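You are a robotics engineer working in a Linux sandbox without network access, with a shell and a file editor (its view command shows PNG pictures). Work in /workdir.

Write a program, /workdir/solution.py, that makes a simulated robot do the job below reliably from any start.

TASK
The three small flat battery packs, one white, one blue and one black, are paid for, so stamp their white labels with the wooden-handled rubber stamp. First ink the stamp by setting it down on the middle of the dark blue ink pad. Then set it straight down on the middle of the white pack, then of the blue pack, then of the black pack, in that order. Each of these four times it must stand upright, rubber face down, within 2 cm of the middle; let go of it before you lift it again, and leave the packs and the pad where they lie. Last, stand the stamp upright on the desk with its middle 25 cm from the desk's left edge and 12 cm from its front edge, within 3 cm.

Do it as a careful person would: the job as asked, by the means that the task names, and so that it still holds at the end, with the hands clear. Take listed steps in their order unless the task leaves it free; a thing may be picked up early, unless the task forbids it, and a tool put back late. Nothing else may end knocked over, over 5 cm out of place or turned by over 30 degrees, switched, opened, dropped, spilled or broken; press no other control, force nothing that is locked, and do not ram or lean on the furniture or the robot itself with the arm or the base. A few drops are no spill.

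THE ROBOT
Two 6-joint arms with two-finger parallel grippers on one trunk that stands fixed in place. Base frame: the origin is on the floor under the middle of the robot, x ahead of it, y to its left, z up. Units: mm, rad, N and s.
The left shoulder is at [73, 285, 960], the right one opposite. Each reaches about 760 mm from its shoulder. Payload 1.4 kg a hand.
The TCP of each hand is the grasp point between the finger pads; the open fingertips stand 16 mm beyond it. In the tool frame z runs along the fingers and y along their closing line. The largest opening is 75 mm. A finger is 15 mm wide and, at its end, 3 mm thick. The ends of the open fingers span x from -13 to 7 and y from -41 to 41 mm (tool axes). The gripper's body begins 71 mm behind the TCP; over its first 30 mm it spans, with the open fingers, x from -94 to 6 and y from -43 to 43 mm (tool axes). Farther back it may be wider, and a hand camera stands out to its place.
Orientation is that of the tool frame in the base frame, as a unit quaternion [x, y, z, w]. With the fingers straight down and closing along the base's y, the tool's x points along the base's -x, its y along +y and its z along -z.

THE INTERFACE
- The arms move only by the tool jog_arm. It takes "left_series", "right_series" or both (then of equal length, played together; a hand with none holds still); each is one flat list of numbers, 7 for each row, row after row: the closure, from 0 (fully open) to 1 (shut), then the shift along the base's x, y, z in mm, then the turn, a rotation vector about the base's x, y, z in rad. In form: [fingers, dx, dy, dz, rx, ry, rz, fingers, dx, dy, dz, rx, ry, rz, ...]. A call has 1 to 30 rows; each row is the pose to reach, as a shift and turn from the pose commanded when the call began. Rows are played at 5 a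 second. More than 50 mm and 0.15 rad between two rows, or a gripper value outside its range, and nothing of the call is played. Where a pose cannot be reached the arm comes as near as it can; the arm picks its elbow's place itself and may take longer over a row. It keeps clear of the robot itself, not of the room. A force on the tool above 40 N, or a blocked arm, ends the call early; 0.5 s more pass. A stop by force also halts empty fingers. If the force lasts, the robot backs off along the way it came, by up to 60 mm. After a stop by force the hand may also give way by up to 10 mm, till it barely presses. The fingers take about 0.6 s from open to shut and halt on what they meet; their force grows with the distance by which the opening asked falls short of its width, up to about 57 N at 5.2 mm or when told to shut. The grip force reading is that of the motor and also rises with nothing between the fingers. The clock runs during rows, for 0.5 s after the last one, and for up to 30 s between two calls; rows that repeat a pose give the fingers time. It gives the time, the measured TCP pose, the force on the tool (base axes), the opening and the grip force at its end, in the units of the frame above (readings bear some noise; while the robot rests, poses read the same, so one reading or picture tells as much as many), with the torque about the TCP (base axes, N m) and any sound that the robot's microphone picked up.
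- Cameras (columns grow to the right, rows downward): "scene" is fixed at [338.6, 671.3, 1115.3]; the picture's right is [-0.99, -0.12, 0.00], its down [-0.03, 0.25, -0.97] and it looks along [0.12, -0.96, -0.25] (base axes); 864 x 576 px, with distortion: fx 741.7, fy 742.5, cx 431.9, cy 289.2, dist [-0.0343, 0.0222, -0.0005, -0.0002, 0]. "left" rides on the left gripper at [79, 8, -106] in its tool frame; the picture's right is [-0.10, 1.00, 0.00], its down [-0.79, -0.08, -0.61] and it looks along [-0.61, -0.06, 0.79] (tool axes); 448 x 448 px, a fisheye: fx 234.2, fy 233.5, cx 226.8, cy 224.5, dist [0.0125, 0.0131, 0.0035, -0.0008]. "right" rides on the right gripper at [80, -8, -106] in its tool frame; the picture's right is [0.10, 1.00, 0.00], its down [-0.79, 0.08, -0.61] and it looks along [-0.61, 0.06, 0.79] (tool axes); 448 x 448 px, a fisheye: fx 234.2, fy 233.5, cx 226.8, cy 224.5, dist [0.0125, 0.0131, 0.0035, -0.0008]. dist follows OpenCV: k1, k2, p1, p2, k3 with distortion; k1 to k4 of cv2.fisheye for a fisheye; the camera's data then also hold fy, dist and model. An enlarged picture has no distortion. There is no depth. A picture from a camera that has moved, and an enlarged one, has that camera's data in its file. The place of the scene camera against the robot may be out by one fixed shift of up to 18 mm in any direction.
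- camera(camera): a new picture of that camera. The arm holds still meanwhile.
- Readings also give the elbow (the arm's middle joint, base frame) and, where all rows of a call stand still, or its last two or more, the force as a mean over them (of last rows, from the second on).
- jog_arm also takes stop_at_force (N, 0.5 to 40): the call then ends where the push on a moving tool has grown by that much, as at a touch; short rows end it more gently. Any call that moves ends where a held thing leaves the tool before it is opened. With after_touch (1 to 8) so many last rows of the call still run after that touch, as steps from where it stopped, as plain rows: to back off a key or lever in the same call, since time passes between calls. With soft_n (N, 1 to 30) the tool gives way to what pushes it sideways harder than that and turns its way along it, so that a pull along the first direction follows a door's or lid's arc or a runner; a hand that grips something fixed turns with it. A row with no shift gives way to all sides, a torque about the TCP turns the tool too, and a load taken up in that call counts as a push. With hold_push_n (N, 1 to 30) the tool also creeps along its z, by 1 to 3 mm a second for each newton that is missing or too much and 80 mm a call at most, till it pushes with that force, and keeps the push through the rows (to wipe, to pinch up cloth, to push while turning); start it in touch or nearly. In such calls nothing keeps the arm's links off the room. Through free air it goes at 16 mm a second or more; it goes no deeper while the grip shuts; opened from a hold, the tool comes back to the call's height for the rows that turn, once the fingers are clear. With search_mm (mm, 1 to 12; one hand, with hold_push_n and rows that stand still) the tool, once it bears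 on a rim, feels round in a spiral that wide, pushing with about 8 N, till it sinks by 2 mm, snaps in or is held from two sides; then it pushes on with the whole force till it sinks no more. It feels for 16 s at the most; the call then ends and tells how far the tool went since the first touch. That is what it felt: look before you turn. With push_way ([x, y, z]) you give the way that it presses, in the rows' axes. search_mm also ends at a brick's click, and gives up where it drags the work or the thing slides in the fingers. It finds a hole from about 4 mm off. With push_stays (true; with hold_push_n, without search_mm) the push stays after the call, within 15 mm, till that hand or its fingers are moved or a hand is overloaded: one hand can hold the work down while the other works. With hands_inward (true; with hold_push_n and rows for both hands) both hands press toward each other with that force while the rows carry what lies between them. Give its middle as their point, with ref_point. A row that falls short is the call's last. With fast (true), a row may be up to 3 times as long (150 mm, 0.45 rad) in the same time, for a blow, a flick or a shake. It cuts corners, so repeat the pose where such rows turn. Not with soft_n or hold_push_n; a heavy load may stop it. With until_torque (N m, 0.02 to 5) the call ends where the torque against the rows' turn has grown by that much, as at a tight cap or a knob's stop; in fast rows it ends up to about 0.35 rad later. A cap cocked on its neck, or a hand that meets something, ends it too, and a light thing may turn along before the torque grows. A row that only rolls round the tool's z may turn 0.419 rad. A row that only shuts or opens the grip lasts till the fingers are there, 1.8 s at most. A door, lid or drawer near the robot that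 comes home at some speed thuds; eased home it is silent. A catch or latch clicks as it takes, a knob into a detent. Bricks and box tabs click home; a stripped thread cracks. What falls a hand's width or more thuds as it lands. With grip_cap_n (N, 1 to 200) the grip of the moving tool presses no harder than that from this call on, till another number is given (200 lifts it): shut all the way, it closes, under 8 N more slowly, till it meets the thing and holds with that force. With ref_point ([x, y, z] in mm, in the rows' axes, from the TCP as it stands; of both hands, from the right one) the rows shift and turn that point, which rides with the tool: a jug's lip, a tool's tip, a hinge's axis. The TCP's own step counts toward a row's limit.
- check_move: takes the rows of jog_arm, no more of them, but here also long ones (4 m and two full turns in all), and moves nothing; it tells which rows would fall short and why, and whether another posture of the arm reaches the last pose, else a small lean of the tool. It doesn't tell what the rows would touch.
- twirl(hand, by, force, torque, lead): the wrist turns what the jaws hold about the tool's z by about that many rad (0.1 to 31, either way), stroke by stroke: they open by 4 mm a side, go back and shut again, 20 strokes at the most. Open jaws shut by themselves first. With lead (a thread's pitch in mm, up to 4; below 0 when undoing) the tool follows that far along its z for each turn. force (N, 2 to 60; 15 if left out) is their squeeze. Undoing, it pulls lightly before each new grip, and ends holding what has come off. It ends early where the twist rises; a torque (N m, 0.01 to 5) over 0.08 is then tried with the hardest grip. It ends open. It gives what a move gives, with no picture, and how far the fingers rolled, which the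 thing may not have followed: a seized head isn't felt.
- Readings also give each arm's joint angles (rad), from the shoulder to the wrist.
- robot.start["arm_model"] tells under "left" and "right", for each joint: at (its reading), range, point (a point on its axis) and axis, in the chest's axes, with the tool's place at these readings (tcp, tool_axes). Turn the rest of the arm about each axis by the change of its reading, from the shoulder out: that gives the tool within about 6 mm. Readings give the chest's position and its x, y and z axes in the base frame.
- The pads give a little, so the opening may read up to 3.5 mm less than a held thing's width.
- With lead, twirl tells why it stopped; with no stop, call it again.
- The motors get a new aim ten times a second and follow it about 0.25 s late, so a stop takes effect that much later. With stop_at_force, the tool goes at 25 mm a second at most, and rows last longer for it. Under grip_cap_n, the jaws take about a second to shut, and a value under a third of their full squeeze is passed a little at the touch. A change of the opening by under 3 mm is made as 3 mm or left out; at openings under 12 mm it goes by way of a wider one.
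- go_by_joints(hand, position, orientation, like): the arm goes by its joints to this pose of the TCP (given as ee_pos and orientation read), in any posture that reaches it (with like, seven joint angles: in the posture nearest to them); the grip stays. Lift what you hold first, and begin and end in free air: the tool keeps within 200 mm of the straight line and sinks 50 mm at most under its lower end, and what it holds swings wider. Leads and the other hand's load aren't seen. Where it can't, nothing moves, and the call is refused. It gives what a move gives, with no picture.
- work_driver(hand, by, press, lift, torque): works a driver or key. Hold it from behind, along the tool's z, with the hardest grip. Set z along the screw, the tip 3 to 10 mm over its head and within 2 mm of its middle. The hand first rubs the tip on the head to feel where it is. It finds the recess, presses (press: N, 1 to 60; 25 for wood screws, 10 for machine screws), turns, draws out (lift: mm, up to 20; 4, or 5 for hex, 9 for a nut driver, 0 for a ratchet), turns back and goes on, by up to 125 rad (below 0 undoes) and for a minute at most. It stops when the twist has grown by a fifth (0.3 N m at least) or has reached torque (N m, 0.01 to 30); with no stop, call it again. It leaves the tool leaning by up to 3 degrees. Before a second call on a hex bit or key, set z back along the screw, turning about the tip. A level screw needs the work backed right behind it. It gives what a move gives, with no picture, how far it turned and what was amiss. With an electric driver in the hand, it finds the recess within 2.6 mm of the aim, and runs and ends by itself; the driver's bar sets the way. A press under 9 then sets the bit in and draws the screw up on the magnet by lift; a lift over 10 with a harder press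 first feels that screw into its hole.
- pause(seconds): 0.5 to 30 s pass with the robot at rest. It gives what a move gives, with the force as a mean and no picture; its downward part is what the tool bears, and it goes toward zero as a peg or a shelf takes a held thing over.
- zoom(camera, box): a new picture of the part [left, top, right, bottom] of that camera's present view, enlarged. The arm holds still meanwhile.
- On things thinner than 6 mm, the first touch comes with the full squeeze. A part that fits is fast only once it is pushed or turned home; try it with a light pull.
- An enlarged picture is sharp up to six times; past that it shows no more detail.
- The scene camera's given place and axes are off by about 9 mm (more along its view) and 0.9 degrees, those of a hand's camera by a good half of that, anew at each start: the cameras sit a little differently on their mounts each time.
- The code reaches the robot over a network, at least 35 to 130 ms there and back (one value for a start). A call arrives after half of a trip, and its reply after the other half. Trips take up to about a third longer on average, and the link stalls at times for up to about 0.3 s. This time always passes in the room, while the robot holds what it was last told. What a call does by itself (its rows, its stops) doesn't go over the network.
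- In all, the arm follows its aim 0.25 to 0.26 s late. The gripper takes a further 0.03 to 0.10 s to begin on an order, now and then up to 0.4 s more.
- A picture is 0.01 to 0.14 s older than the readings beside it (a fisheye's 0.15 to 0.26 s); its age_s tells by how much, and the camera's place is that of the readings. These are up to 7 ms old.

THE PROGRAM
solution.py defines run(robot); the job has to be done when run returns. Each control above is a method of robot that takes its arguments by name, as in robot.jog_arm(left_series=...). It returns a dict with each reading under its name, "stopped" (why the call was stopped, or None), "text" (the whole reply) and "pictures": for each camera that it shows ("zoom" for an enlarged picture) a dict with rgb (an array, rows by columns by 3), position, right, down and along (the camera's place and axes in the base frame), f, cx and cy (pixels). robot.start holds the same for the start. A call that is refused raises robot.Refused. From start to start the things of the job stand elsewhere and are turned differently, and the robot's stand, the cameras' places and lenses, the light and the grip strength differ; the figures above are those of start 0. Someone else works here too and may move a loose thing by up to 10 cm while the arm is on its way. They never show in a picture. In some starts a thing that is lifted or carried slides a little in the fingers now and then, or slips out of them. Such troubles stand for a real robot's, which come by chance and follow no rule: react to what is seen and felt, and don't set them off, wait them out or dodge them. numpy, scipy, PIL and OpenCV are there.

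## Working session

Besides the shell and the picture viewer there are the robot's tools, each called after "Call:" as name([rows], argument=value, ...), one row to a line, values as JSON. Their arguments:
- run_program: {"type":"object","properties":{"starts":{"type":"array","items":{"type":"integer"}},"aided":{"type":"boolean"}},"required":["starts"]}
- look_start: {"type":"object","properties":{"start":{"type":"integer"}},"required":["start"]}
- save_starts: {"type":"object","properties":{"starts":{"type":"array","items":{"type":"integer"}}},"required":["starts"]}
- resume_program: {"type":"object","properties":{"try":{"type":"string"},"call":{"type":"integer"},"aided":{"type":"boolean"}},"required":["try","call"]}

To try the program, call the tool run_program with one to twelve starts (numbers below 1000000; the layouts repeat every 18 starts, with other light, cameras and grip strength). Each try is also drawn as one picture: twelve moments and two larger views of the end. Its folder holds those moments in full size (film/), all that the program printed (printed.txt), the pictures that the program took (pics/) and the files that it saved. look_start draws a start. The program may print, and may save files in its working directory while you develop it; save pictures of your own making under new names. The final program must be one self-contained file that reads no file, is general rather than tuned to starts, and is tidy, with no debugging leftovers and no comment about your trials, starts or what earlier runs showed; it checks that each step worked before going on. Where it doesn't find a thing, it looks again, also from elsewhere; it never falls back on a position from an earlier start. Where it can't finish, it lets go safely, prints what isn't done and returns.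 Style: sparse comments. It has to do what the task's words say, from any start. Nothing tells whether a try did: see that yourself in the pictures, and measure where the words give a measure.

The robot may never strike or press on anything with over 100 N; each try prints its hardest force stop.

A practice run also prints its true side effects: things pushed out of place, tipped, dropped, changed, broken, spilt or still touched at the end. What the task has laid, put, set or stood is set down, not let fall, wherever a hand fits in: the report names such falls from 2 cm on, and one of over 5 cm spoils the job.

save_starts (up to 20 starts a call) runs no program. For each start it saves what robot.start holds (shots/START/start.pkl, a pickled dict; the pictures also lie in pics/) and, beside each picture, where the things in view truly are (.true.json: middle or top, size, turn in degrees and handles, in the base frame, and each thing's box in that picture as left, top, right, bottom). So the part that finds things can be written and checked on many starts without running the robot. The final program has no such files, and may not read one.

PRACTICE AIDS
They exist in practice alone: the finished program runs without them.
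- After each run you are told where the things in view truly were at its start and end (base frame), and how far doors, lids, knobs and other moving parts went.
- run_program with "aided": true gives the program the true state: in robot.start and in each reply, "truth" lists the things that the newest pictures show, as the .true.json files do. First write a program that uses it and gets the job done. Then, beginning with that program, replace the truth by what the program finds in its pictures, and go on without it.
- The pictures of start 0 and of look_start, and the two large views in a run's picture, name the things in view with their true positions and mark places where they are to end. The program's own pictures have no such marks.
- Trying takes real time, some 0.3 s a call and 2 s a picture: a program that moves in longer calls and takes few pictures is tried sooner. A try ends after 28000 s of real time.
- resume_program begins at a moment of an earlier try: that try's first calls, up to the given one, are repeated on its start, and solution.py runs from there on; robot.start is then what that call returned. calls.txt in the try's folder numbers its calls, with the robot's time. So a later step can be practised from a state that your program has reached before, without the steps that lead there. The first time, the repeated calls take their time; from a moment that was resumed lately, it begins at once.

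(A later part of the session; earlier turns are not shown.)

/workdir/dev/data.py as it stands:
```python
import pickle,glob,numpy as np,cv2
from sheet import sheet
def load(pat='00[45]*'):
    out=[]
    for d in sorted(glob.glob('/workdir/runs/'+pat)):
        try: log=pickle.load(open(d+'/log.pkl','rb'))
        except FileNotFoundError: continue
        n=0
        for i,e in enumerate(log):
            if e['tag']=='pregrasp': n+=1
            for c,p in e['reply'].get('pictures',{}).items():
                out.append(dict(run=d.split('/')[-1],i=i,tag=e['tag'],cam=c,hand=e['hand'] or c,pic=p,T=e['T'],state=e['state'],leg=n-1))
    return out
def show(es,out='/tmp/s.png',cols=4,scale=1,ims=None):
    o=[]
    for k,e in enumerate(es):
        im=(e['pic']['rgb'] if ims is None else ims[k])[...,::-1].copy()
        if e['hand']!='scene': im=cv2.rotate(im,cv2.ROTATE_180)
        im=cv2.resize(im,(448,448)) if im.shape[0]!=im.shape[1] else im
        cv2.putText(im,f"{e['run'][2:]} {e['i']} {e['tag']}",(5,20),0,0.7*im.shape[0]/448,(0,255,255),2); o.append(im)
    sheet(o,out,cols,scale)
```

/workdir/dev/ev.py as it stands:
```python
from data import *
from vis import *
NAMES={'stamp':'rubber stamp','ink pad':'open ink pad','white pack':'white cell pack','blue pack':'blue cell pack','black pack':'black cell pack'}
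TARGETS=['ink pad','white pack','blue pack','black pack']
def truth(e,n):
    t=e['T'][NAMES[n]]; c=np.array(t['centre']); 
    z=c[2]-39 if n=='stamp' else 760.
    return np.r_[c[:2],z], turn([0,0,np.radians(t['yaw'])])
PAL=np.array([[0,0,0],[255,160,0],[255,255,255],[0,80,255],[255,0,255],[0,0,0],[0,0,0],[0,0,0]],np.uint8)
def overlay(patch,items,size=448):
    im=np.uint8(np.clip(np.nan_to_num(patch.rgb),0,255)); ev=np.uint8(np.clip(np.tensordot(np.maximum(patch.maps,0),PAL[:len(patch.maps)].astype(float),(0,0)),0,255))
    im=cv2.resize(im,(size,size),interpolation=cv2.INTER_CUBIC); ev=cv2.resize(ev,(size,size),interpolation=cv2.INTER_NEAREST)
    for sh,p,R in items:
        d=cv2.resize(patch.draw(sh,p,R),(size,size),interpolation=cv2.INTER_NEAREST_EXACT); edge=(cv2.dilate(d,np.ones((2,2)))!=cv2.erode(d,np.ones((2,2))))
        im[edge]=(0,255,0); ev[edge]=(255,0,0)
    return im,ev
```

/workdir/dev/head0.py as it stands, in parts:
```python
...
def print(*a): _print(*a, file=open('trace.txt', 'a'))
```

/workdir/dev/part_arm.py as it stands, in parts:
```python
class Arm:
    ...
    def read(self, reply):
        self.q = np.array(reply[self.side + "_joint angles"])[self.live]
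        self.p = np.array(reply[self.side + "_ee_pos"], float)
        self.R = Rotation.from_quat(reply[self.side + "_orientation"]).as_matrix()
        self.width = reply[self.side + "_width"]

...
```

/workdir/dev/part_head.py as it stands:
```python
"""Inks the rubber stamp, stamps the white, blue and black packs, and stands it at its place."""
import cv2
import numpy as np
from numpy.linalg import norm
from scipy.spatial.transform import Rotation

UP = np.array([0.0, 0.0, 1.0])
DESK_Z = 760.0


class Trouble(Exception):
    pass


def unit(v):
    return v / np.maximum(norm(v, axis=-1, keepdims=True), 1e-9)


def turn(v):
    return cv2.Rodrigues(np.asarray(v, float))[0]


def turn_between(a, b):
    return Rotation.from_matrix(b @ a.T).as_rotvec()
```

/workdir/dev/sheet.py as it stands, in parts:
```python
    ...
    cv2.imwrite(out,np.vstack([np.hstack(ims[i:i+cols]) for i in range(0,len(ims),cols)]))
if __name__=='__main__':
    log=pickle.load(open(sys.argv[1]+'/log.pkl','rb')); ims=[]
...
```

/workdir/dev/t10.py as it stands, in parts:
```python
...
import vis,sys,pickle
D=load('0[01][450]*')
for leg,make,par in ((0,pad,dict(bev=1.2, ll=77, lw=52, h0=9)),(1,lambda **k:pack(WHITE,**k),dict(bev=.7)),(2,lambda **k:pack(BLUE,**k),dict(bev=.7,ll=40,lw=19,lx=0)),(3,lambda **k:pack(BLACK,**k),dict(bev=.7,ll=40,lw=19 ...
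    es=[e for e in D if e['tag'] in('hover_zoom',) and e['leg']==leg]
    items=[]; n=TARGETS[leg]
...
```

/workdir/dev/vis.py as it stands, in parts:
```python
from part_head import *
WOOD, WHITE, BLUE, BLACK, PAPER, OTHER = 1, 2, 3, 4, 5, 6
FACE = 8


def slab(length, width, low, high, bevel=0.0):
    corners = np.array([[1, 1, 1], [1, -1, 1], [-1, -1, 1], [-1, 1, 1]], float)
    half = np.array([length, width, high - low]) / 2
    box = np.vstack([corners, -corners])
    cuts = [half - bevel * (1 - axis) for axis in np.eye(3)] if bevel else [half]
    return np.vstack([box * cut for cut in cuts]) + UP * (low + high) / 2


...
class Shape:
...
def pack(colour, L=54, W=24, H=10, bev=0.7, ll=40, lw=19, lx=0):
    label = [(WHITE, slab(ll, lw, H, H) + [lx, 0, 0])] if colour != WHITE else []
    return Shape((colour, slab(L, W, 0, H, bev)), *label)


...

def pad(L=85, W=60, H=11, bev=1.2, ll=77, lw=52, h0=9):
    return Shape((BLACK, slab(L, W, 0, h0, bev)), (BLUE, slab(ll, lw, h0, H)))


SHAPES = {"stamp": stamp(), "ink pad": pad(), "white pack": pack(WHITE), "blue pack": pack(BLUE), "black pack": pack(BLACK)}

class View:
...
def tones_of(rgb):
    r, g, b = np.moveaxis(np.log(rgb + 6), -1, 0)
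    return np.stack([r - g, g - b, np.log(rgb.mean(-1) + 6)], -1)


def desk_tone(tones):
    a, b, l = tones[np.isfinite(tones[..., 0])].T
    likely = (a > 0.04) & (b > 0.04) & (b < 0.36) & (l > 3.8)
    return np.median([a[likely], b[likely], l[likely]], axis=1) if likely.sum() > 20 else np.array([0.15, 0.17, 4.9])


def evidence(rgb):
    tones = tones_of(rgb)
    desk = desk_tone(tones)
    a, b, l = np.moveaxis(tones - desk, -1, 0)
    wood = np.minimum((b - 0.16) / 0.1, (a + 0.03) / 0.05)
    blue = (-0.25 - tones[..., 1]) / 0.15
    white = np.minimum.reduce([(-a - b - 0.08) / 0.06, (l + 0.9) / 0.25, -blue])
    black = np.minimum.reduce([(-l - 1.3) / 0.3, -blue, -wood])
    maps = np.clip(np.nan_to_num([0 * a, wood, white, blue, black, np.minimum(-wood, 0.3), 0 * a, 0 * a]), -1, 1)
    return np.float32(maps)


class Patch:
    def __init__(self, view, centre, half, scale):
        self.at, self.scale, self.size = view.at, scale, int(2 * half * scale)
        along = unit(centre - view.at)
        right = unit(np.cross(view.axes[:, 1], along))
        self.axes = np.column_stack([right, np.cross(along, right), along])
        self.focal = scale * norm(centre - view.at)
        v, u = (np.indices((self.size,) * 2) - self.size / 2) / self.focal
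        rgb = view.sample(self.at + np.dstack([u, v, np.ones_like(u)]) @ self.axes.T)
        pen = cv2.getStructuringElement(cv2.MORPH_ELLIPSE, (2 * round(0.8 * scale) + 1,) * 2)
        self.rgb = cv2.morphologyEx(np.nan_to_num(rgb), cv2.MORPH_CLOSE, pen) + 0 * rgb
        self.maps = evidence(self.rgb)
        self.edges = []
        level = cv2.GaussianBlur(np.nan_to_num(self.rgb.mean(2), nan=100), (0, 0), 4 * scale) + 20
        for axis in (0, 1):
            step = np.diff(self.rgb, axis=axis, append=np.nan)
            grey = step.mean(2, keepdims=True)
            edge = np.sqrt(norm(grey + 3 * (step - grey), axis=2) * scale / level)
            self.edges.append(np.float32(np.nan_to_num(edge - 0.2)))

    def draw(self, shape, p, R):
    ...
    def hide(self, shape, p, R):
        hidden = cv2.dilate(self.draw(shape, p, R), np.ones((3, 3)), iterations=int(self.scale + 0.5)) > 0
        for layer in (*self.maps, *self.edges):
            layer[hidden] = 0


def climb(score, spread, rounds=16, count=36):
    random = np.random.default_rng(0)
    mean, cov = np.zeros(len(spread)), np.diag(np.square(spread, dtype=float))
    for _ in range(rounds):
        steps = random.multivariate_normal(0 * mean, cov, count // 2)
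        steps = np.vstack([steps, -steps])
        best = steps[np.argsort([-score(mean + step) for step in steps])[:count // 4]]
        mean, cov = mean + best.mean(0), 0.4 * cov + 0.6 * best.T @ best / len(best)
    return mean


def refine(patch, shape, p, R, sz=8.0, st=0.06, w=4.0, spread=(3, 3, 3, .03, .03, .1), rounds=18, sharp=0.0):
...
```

View /tmp/s.png

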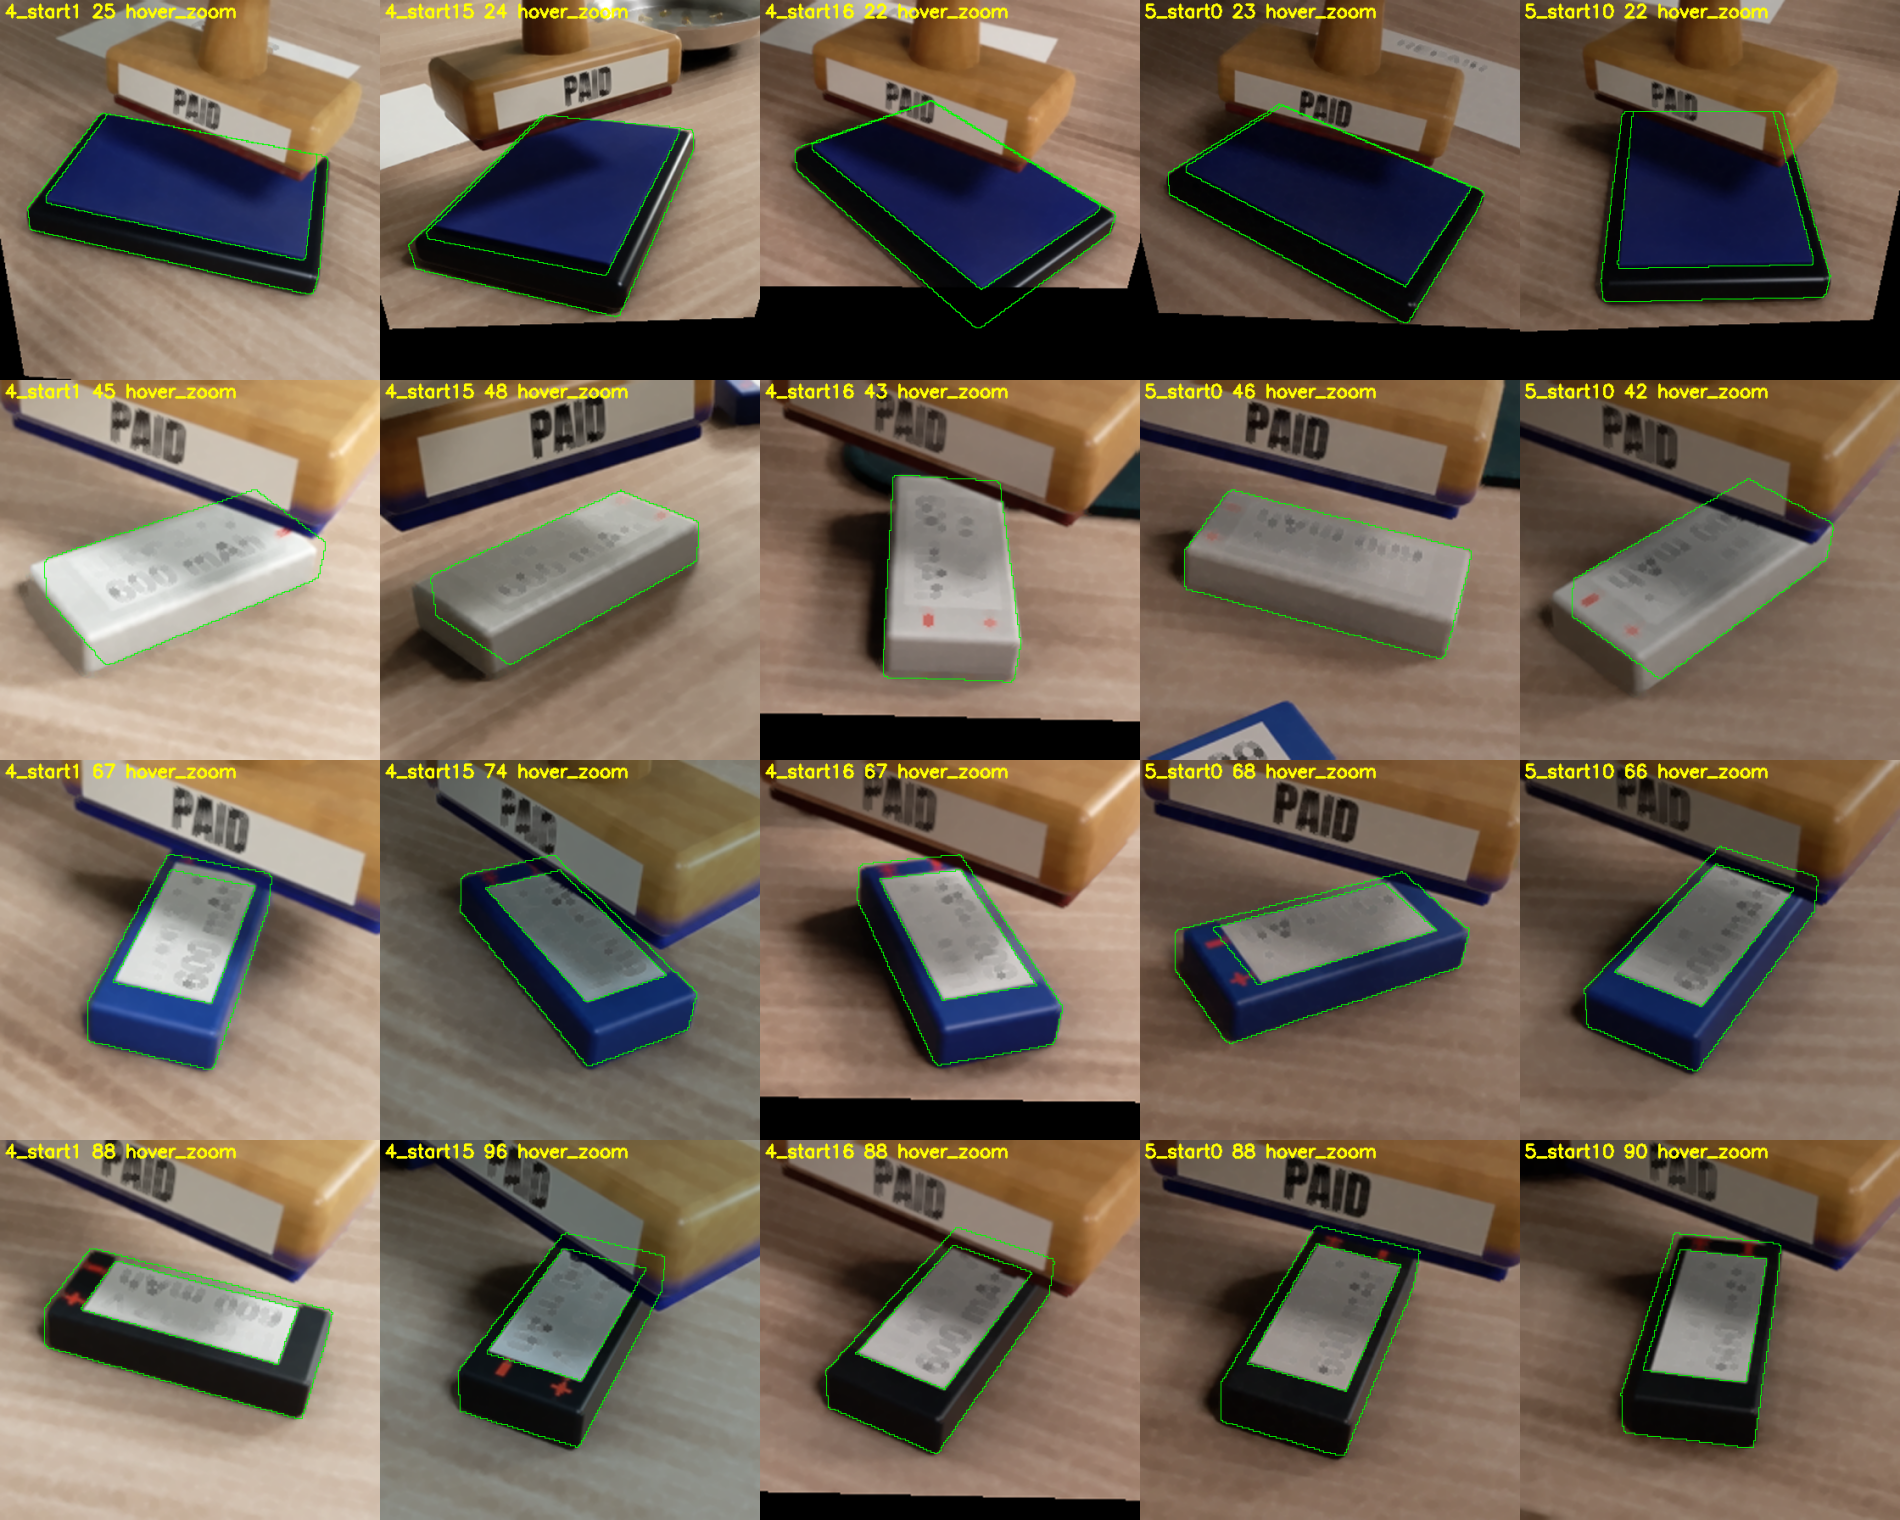

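```bash
cd /workdir/dev && python3 - <<'E'
s=open('vis.py').read()
s=s.replace("""        self.rgb = cv2.morphologyEx(np.nan_to_num(rgb), cv2.MORPH_CLOSE, pen) + 0 * rgb
        self.maps = evidence(self.rgb)
""","""        self.rgb = rgb
        self.maps = evidence(cv2.morphologyEx(np.nan_to_num(rgb), cv2.MORPH_CLOSE, pen) + 0 * rgb if OPT.get('close',1) else rgb)
""")
s=s.replace("FACE = 8","FACE = 8\nOPT = {}")
s=s.replace("""    label = [(WHITE, slab(ll, lw, H, H) + [lx, 0, 0])] if colour != WHITE else []
    return Shape((colour, slab(L, W, 0, H, bev)), *label)""","""    top = slab(ll, lw, H, H) if colour != WHITE else slab(L - 1, W - 1, H - .3, H - .3)
    return Shape((colour, slab(L, W, 0, H, bev)), (WHITE + FACE, top))""")
s=s.replace("bev=1.2, ll=77, lw=52, h0=9","bev=1.0, ll=76, lw=51.5, h0=9")
open('vis.py','w').write(s)
E
cat > t11.py <<'E'
from ev import *
import vis,sys,pickle
from multiprocessing import Pool
cv2.setNumThreads(1)
D=load('0[01][450]*'); IDX={(e['run'],e['i']):e for e in D}
ES=[e for e in D if e['tag']=='hover_zoom' and e['leg']<4]
def fit(v,sh,p,R,hide,o,sz):
    for half,scale,sharp,spread,rounds in ((22,1,0,(6,6,6,.03,.03,.1),8),(10,1.5,o['s1'],(2,2,5,.04,.04,.05),12),(8,o['scale'],o['s2'],(.7,.7,3,.03,.03,.02),14)):
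        P=Patch(v,p+UP*sh.height/2,sh.radius+half,scale)
        if hide: P.hide(*hide)
        p,R=refine(P,sh,p,R,sz=sz,sharp=sharp,spread=spread,rounds=rounds,st=o['st'],w=o['w'])
    return p,R,P
def one(a):
    k,o=a; OPT.update(o); e=ES[k]; n=TARGETS[e['leg']]
    v=View(e['pic']); ps,Rs=truth(e,'stamp'); pt,Rt=truth(e,n); f=View(IDX[e['run'],e['i']-1]['pic'])
    p,R,P=fit(f,SHAPES['stamp'],ps,Rs,None,o,30)
    q,S,Q=fit(v if o['zoom'] else f,SHAPES[n],pt+p-ps,Rt,(SHAPES['stamp'],p,R),o,30)
    return p,R,q,S,ps,pt,Q.axes,Rs,Rt
def report(o,show_bad=False):
    with Pool(2) as pl: out=pl.map(one,[(k,o) for k in range(len(ES))])
    print(o)
    for leg in range(4):
        rows=[]
        for e,(p,R,q,S,ps,pt,A,Rs,Rt) in zip(ES,out):
            if e['leg']!=leg: continue
            h=UP*SHAPES[TARGETS[leg]].height
            d=q+S@h-p; fix=turn(np.cross(unit(S[:,2]+R[:,2]),UP))
            rows.append(np.r_[(d-(pt+h-ps))@A,(fix@d-(pt+h-ps))@A,norm((d-(pt+h-ps))[:2]),norm((fix@d-(pt+h-ps))[:2]),np.degrees(norm(R[:,2]-S[:,2]))])
        rows=np.array(rows); print('  ',TARGETS[leg][:5],'mean',np.round(rows.mean(0),1),'std',np.round(rows[:,:6].std(0),1),'max',np.round(rows[:,6:].max(0),1),flush=True)
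    return out
if __name__=='__main__':
    base=dict(zoom=1,s1=4,s2=8,scale=2.5,st=.08,w=6,close=1)
    for ch in eval(sys.argv[1]): out=report({**base,**ch})
    pickle.dump(out,open('/tmp/out.pkl','wb'))
E
time python3 t11.py "[dict(zoom=0),dict(close=0),{}]"
```

```text
{'zoom': 0, 's1': 4, 's2': 8, 'scale': 2.5, 'st': 0.08, 'w': 6, 'close': 1}
   ink p mean [ 0.1 -0.7  1.4 -0.1 -0.9  1.1  2.3  2.2  1.8] std [0.7 1.1 3.6 0.6 0.9 4.2] max [14.  16.4  5.9]
   white mean [-0.7 -0.4  1.2 -1.3 -0.8  0.8  4.1  4.4  4. ] std [2.1 1.  6.  2.9 0.8 5.8] max [16.1 16.8 17.6]
   blue  mean [ 0.1 -0.9 -1.4 -0.2 -1.1 -1.7  2.7  2.7  2.7] std [0.8 1.1 3.2 0.9 0.8 3.4] max [ 9.4 10.7  4.7]
   black mean [ 0.4 -1.2 -0.4 -0.1 -1.5 -0.9  2.8  2.9  3. ] std [1.3 0.9 3.9 1.3 0.9 4.6] max [11.7 14.   6.4]
{'zoom': 1, 's1': 4, 's2': 8, 'scale': 2.5, 'st': 0.08, 'w': 6, 'close': 0}
   ink p mean [ 0.1 -0.5  1.4 -0.1 -0.6  1.1  2.   2.1  1.9] std [0.7 0.8 2.5 0.5 0.7 3.2] max [6.9 9.6 4.2]
   white mean [-0.7 -0.8 -0.3 -1.3 -1.  -0.8  3.   3.6  3.5] std [2.6 1.1 2.4 3.6 1.  2.3] max [ 8.1 11.2 18. ]
   blue  mean [ 0.2 -0.9 -2.7 -0.1 -0.8 -2.6  3.2  3.   3.9] std [0.8 0.8 2.9 0.9 0.7 3.3] max [ 9.2 10.5  5.8]
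   black mean [ 0.7 -1.  -1.3  0.5 -1.  -1.4  3.   2.8  4. ] std [1.2 0.8 3.4 1.2 0.7 3.4] max [6.7 8.1 6.7]
{'zoom': 1, 's1': 4, 's2': 8, 'scale': 2.5, 'st': 0.08, 'w': 6, 'close': 1}
   ink p mean [ 0.1 -0.6  1.5 -0.1 -0.7  1.2  2.3  2.1  1.9] std [0.8 1.  3.6 0.5 0.8 4.1] max [13.9 16.4  5.6]
   white mean [-0.4 -0.6  0.6 -0.9 -1.   0.2  4.   4.2  3.6] std [2.2 1.  5.3 2.8 0.8 5.1] max [14.8 15.8 17.8]
   blue  mean [ 0.2 -0.9 -2.7 -0.  -0.8 -2.7  3.4  3.1  4. ] std [0.9 1.  3.3 0.8 0.8 3.5] max [10.3 11.4  6. ]
   black mean [ 0.5 -1.2 -2.2  0.2 -1.2 -2.3  3.4  3.3  4.1] std [1.2 0.9 4.  1.3 1.  4.6] max [12.5 14.6  7.5]
real	1m20.754s
user	2m30.867s
sys	0m2.420s
```

```bash
cd /workdir/dev && cat > t12.py <<'E'
from t11 import *
out=pickle.load(open('/tmp/out.pkl','rb'))
err=[]
for e,(p,R,q,S,ps,pt,A,Rs,Rt) in zip(ES,out):
    err.append(norm((q-p-pt+ps)[:2]))
ims=[];ee=[]
for k in np.argsort(err)[::-1][:10]:
    e=ES[k]; p,R,q,S,ps,pt,A,Rs,Rt=out[k]; n=TARGETS[e['leg']]
    print(e['run'],n,round(err[k],1),'stamp',np.round((p-ps)@A,1),'target',np.round((q-pt)@A,1),np.round(np.degrees(R[:2,2]),1),np.round(np.degrees(S[:2,2]),1),e['T']['rubber stamp']['tilt'])
    f=View(IDX[e['run'],e['i']-1]['pic']); v=View(e['pic'])
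    ims+=[overlay(Patch(f,p+UP*39,52,4),[(SHAPES['stamp'],p,R)])[0],overlay(Patch(v,q+UP*5,SHAPES[n].radius+8,4),[(SHAPES[n],q,S)])[0]]; ee+=[e,e]
show(ee,ims=ims,cols=4,scale=.85)
E
python3 t12.py
```

```text
010_start207 white pack 13.7 stamp [-5.5 13.8  0.3] target [-7.6 14.6 16. ] [-5.7  0.7] [  3.6 -13.1] 0
010_start207 ink pad 13.0 stamp [ 3.6 23.8 20.9] target [ 3.1 21.1  7.3] [-5.5 -8.3] [-4. -3.] 0
010_start207 black pack 12.3 stamp [-4.5 16.3 11.9] target [-6.1 13.5 -1.3] [-7.9 -2.4] [-1.5  1.5] 0
005_start10 white pack 10.2 stamp [-10.1   0.7   7.4] target [-13.8   1.5  18.8] [-1.3  2.6] [-3.2 -3. ] 1
005_start9 black pack 10.2 stamp [ 2.5 12.   1. ] target [ 1.2  9.5 -9.9] [-7.7 -2. ] [-1.6  2. ] 0
010_start207 blue pack 9.8 stamp [ 4.8 20.6 13.8] target [ 4.6 20.5  2.1] [-4.7 -5. ] [-1.7 -1.8] 1
004_start15 white pack 9.2 stamp [-2.  10.2  6.8] target [-3.7 10.6 16.8] [-3.4  0.4] [-4.1  0.3] 1
005_start9 white pack 8.9 stamp [ 0.8 10.3 -2.2] target [-0.2 11.3  8.1] [-4.7  3.7] [  1.1 -13.1] 0
010_start205 blue pack 8.9 stamp [-1.7  8.5 14.9] target [-1.1  6.2  5.4] [-5.  -3.1] [ 0.9 -2.2] 0
005_start2 blue pack 7.4 stamp [2.9 5.4 6.6] target [ 3.7  2.8 -0.8] [-3.8  0. ] [1.8 1.9] 1
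```

View /tmp/s.png

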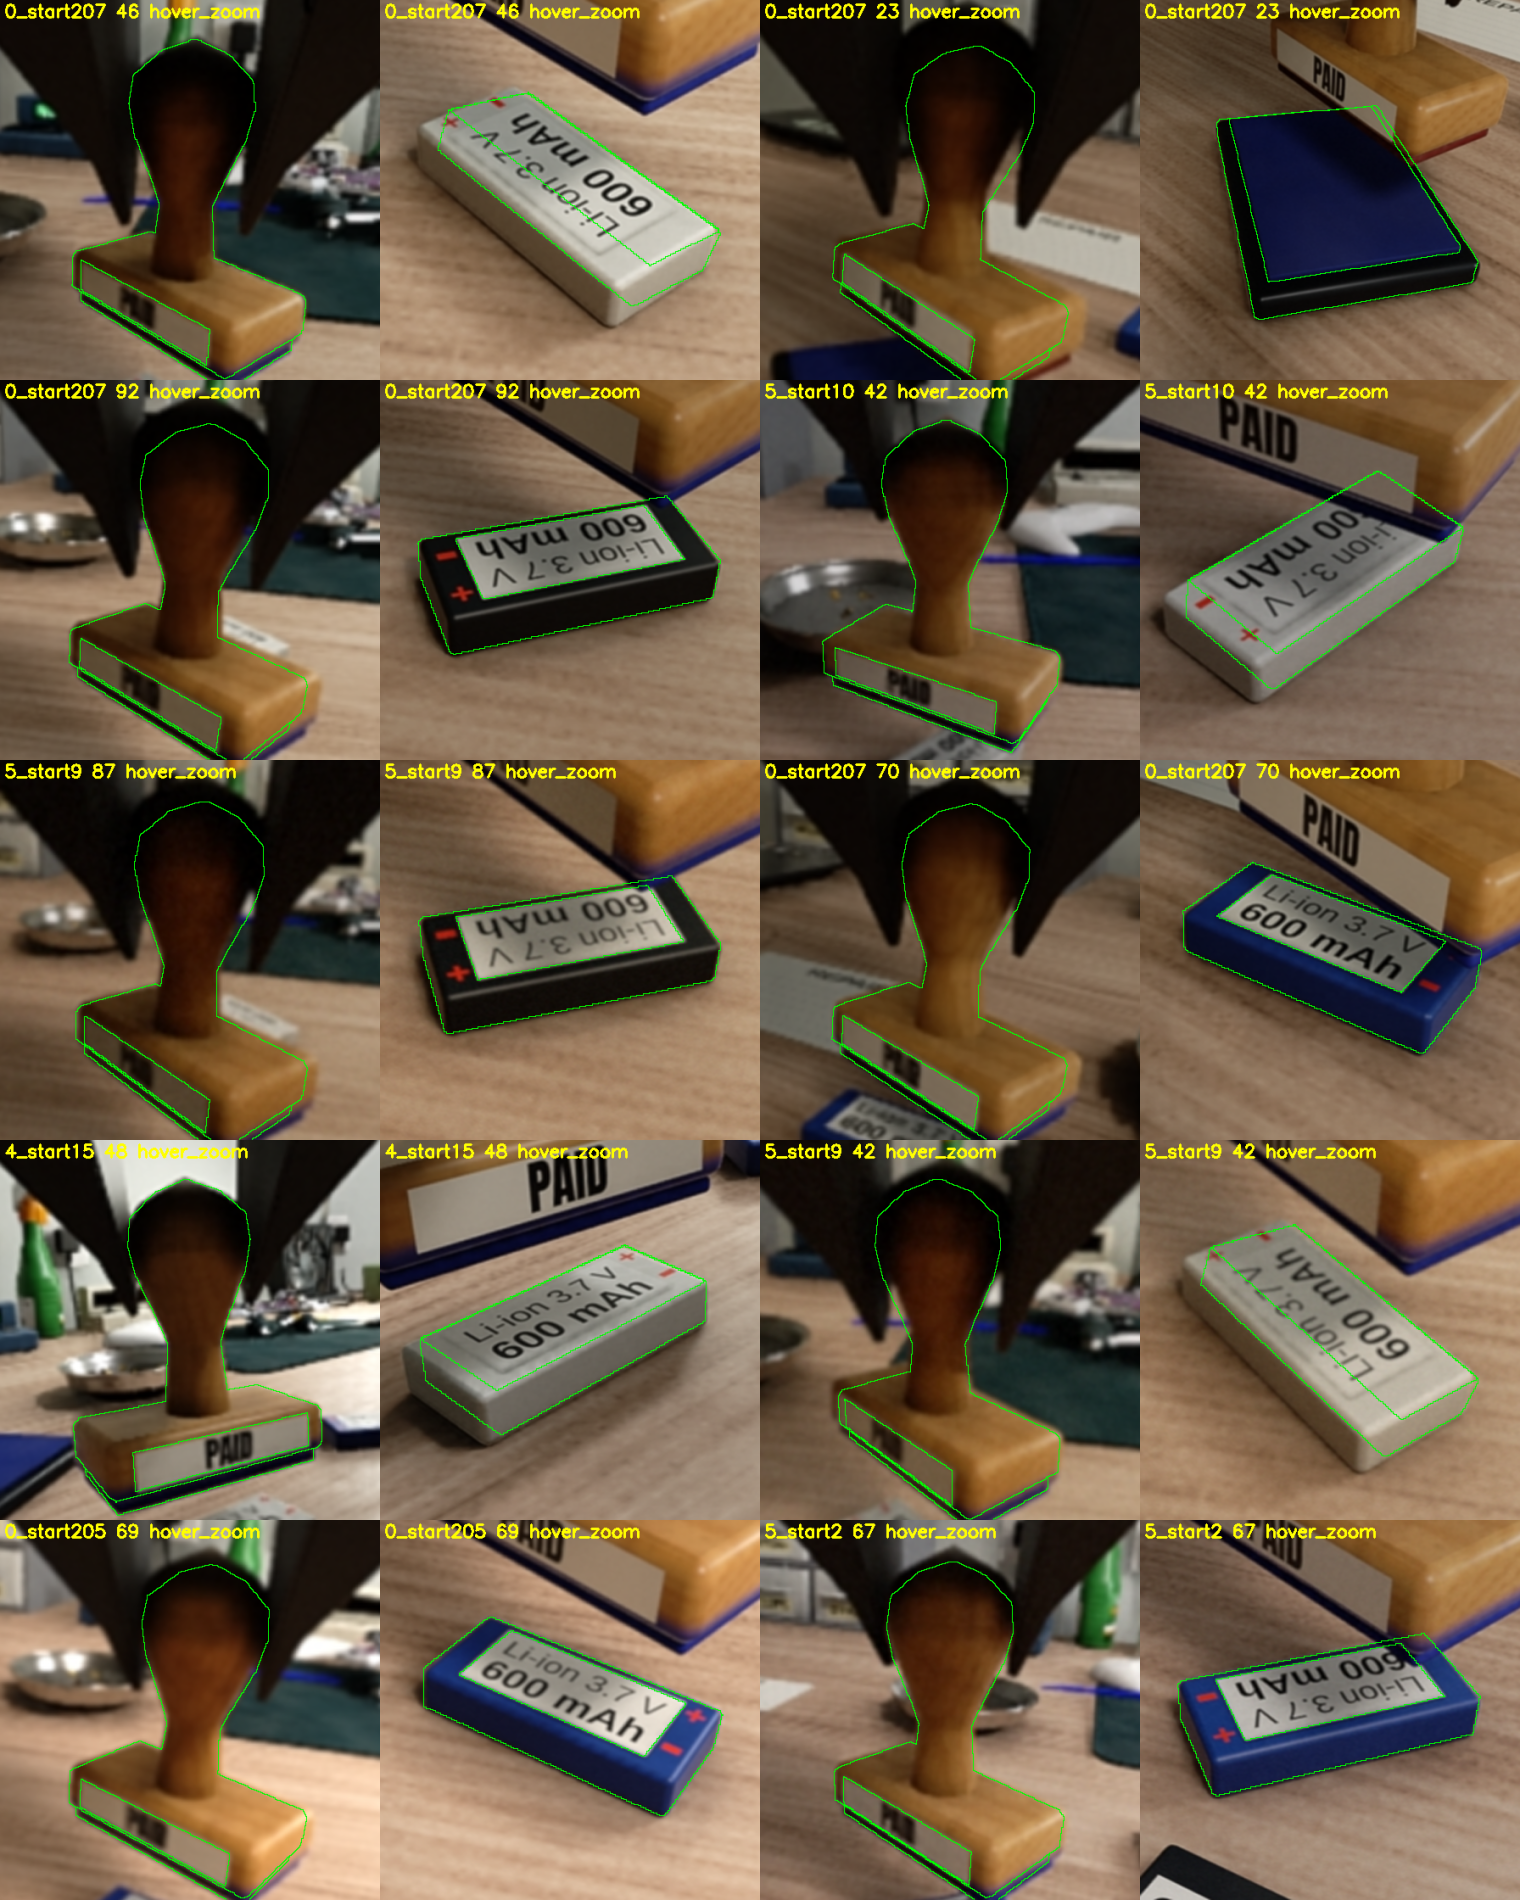

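```bash
cd /workdir/dev && cat > t13.py <<'E'
from t11 import *
out=pickle.load(open('/tmp/out.pkl','rb'))
np.set_printoptions(linewidth=200,suppress=True)
for e,(p,R,q,S,ps,pt,A,Rs,Rt) in zip(ES,out):
    if e['leg']!=1: continue
    v=View(e['pic']); Q=Patch(v,q+UP*5,45,2); T=tones_of(Q.rgb); d=desk_tone(T)
    im=Q.draw(SHAPES['white pack'],q,S); hid=cv2.dilate(Q.draw(SHAPES['stamp'],p,R),np.ones((9,9)))>0
    top=(cv2.erode(np.uint8(im==10),np.ones((5,5)))>0)&~hid; side=(cv2.erode(np.uint8(im==2),np.ones((5,5)))>0)&~hid
    ring=(cv2.dilate(im,np.ones((41,41)))>0)&(cv2.dilate(im,np.ones((17,17)))==0)&~hid
    f=lambda m,pc: np.round(np.nanpercentile((T-d)[m],pc,axis=0),2)
    print(e['run'][4:],np.round(d,2),'top',f(top,50),'side50',f(side,50),'side85',f(side,85)[:2],'desk3',f(ring,3)[:2])
E
python3 t13.py
```

```text
start1 [0.11 0.12 5.24] top [-0.13 -0.11  0.03] side50 [-0.09 -0.08  0.06] side85 [-0.07 -0.07] desk3 [-0.03 -0.04]
start15 [0.14 0.15 4.94] top [-0.13 -0.09 -0.06] side50 [-0.09 -0.06 -0.31] side85 [-0.08 -0.05] desk3 [-0.05 -0.04]
start16 [0.19 0.14 4.86] top [-0.16 -0.12  0.14] side50 [-0.09 -0.08 -0.07] side85 [-0.08 -0.08] desk3 [-0.05 -0.03]
start0 [0.18 0.14 4.79] top [-0.14 -0.11  0.08] side50 [-0.04 -0.04 -0.36] side85 [-0.03 -0.03] desk3 [-0.03 -0.03]
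start10 [0.17 0.15 4.73] top [-0.16 -0.12 -0.02] side50 [-0.12 -0.1   0.17] side85 [-0.12 -0.09] desk3 [-0.02 -0.02]
start11 [0.19 0.16 4.94] top [-0.18 -0.13  0.07] side50 [-0.1  -0.07 -0.15] side85 [-0.09 -0.06] desk3 [-0.03 -0.02]
start12 [0.21 0.21 5.01] top [-0.15 -0.12 -0.02] side50 [-0.07 -0.06 -0.11] side85 [-0.06 -0.05] desk3 [-0.01 -0.01]
start2 [0.17 0.16 5.08] top [-0.16 -0.13  0.06] side50 [-0.07 -0.06 -0.08] side85 [-0.07 -0.05] desk3 [-0.04 -0.03]
start3 [0.14 0.16 4.9 ] top [-0.18 -0.14  0.09] side50 [-0.07 -0.05 -0.18] side85 [-0.06 -0.04] desk3 [-0.03 -0.03]
start4 [0.19 0.18 5.01] top [-0.18 -0.14  0.02] side50 [-0.17 -0.13  0.28] side85 [-0.14 -0.12] desk3 [-0.04 -0.03]
start5 [0.15 0.18 5.06] top [-0.15 -0.12 -0.09] side50 [-0.08 -0.07 -0.09] side85 [-0.07 -0.06] desk3 [-0.02 -0.02]
start6 [0.15 0.13 4.95] top [-0.18 -0.13  0.1 ] side50 [-0.11 -0.09 -0.07] side85 [-0.11 -0.09] desk3 [-0.04 -0.02]
start7 [0.17 0.18 5.03] top [-0.16 -0.15 -0.07] side50 [-0.08 -0.06  0.  ] side85 [-0.07 -0.06] desk3 [-0.03 -0.02]
start8 [0.2  0.18 4.84] top [-0.18 -0.13  0.07] side50 [-0.14 -0.11  0.19] side85 [-0.    0.06] desk3 [-0.03 -0.03]
start9 [0.21 0.24 4.94] top [-0.17 -0.15 -0.01] side50 [-0.16 -0.14  0.1 ] side85 [-0.11 -0.09] desk3 [-0.04 -0.03]
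start200 [0.12 0.14 5.03] top [-0.15 -0.12  0.1 ] side50 [-0.09 -0.08 -0.07] side85 [-0.08 -0.08] desk3 [-0.03 -0.03]
start201 [0.19 0.2  4.91] top [-0.17 -0.14  0.16] side50 [-0.08 -0.08 -0.16] side85 [-0.08 -0.07] desk3 [-0.04 -0.02]
start202 [0.18 0.16 5.12] top [-0.14 -0.11  0.12] side50 [-0.05 -0.05 -0.38] side85 [-0.04 -0.04] desk3 [-0.04 -0.03]
start203 [0.13 0.1  5.05] top [-0.16 -0.12  0.04] side50 [-0.08 -0.06 -0.12] side85 [-0.08 -0.06] desk3 [-0.03 -0.02]
start204 [0.16 0.16 4.78] top [-0.19 -0.14  0.19] side50 [-0.12 -0.08 -0.02] side85 [-0.11 -0.08] desk3 [-0.04 -0.03]
start205 [0.21 0.2  5.03] top [-0.17 -0.12  0.05] side50 [-0.11 -0.08 -0.01] side85 [-0.1  -0.07] desk3 [-0.02 -0.01]
start206 [0.17 0.15 4.91] top [-0.16 -0.12  0.02] side50 [-0.13 -0.11  0.24] side85 [-0.02  0.01] desk3 [-0.04 -0.03]
start207 [0.17 0.2  5.02] top [-0.17 -0.15  0.02] side50 [-0.16 -0.14  0.14] side85 [-0.11 -0.09] desk3 [-0.05 -0.04]
```

```bash
cd /workdir/dev && python3 - <<'E'
s=open('vis.py').read()
a=s.index("def evidence"); b=s.index("class Patch")
s=s[:a]+'''def evidence(rgb):
    tones = tones_of(rgb)
    a, b, l = np.moveaxis(tones - desk_tone(tones), -1, 0)
    wood = np.minimum((b - 0.16) / 0.1, (a + 0.03) / 0.05)
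    blue = (-0.25 - tones[..., 1]) / 0.15
    pale = -a - b - 0.25 * np.clip(l, -0.3, 0.3)
    white = np.minimum((pale - 0.14) / 0.06, -blue)
    side = np.minimum(np.minimum((pale - 0.07) / 0.08, -blue), 0.5)
    black = np.minimum((-l - 1.3) / 0.3, -np.maximum(blue, wood))
    lit = np.clip((l + 2) / 0.7, 0, 1)
    bright = np.clip((l + 1) / 0.4, -0.2, 1)
    maps = np.clip([0 * a, wood, white, blue, black, np.minimum(-wood, 0.3), 0 * a, side], -1, 1)
    maps[[WOOD, BLUE]] = np.maximum(maps[[WOOD, BLUE]], -lit)
    maps[[WHITE, SIDE]] = np.minimum(np.maximum(maps[[WHITE, SIDE]], -lit), bright)
    return np.float32(np.nan_to_num(maps))


'''+s[b:]
s=s.replace("WOOD, WHITE, BLUE, BLACK, PAPER, OTHER = 1, 2, 3, 4, 5, 6","WOOD, WHITE, BLUE, BLACK, PAPER, OTHER, SIDE = 1, 2, 3, 4, 5, 6, 7")
s=s.replace("if colour != WHITE else","if colour != SIDE else").replace("(WHITE + FACE, top)","(WHITE, top)").replace('pack(WHITE)','pack(SIDE)')
s=s.replace("def climb(score, spread, rounds=16, count=36):","def climb(score, spread, rounds=16):\n    count = OPT.get('count', 36)")
open('vis.py','w').write(s)
E
sed -i 's/close=1)/close=0,count=36)/' t11.py; time python3 t11.py "[{},dict(count=100)]"; python3 t12.py
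```

```text
{'zoom': 1, 's1': 4, 's2': 8, 'scale': 2.5, 'st': 0.08, 'w': 6, 'close': 0, 'count': 36}
   ink p mean [ 0.2 -0.4  2.5  0.  -0.6  2.2  2.   1.5  1.5] std [0.8 0.8 1.1 0.6 0.6 1. ] max [4.5 2.9 2.7]
   white mean [ 0.4 -1.  -1.   0.3 -1.5 -1.7  2.2  2.7  1.7] std [1.2 0.8 1.7 1.1 0.7 1.7] max [4.3 4.2 4.1]
   blue  mean [ 0.3 -0.6 -0.7  0.1 -0.5 -0.6  1.9  1.4  3.6] std [0.8 1.  1.6 0.8 0.6 1.3] max [4.7 3.4 4.7]
   black mean [ 0.6 -0.8 -0.6  0.5 -0.9 -0.6  2.4  2.1  3.6] std [1.1 0.8 3.1 1.1 0.7 2.6] max [8.8 6.9 7.5]
{'zoom': 1, 's1': 4, 's2': 8, 'scale': 2.5, 'st': 0.08, 'w': 6, 'close': 0, 'count': 100}
   ink p mean [ 0.2 -0.4  2.3  0.  -0.6  2.   1.9  1.6  1.5] std [0.7 0.8 1.3 0.5 0.6 1.3] max [4.3 3.2 2.8]
   white mean [ 0.3 -0.9 -0.9  0.1 -1.3 -1.6  2.4  3.   1.8] std [1.5 0.8 2.4 1.4 0.6 2.5] max [9.1 8.2 5.7]
   blue  mean [ 0.3 -0.6 -0.7  0.1 -0.5 -0.6  2.   1.5  3.6] std [0.8 1.  1.6 0.8 0.6 1.3] max [4.4 3.3 4.9]
   black mean [ 0.7 -0.8 -0.8  0.5 -0.8 -0.7  2.5  2.2  3.8] std [1.1 0.9 3.  1.1 0.7 2.6] max [7.3 5.4 6.4]
005_start10 white pack 9.3 stamp [-10.1   0.7   7.3] target [-14.    1.6  17.3] [-1.5  2.6] [-2.5 -3. ] 1
005_start8 black pack 8.6 stamp [ 4.3 -7.1 15.2] target [  7.  -10.3   7. ] [ 1.7 -2.3] [7.4 0.6] 0
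010_start206 black pack 7.2 stamp [ 7.1 -8.7 12. ] target [ 10.  -10.9   5.1] [ 3.5 -1.9] [7.5 0.4] 0
010_start207 ink pad 5.2 stamp [ 3.1 20.3  1.4] target [ 3.1 21.1  7. ] [-5.1 -3. ] [-3.9 -2.9] 0
004_start1 blue pack 4.7 stamp [ 6.8 17.2  3. ] target [ 8.5 18.1  7.8] [-4.1 -3.2] [-0.9 -1.7] 1
005_start0 black pack 4.7 stamp [2.3 2.4 0.2] target [4.6 2.9 5.3] [-0.9 -3. ] [-2.  -1.8] 1
010_start206 white pack 4.5 stamp [  3.5 -10.3  12.5] target [  7.9 -11.6  11.8] [ 1.8 -0.2] [ 1.2 -0.8] 2
010_start205 ink pad 4.4 stamp [1.6 6.5 6.2] target [ 2.8  7.3 10.9] [-1.1 -2.9] [-0.2 -3.1] 1
005_start8 blue pack 4.0 stamp [ 4.2 -6.7 13.6] target [ 6.1 -8.9 10.8] [ 2. -2.] [ 6.3 -1.2] 0
004_start1 ink pad 4.0 stamp [ 7.7 17.8  3.4] target [ 8.4 20.3  6.5] [-3.2 -3.3] [-2.3 -3.2] 1
real	1m38.632s
user	3m5.943s
sys	0m1.430s
```

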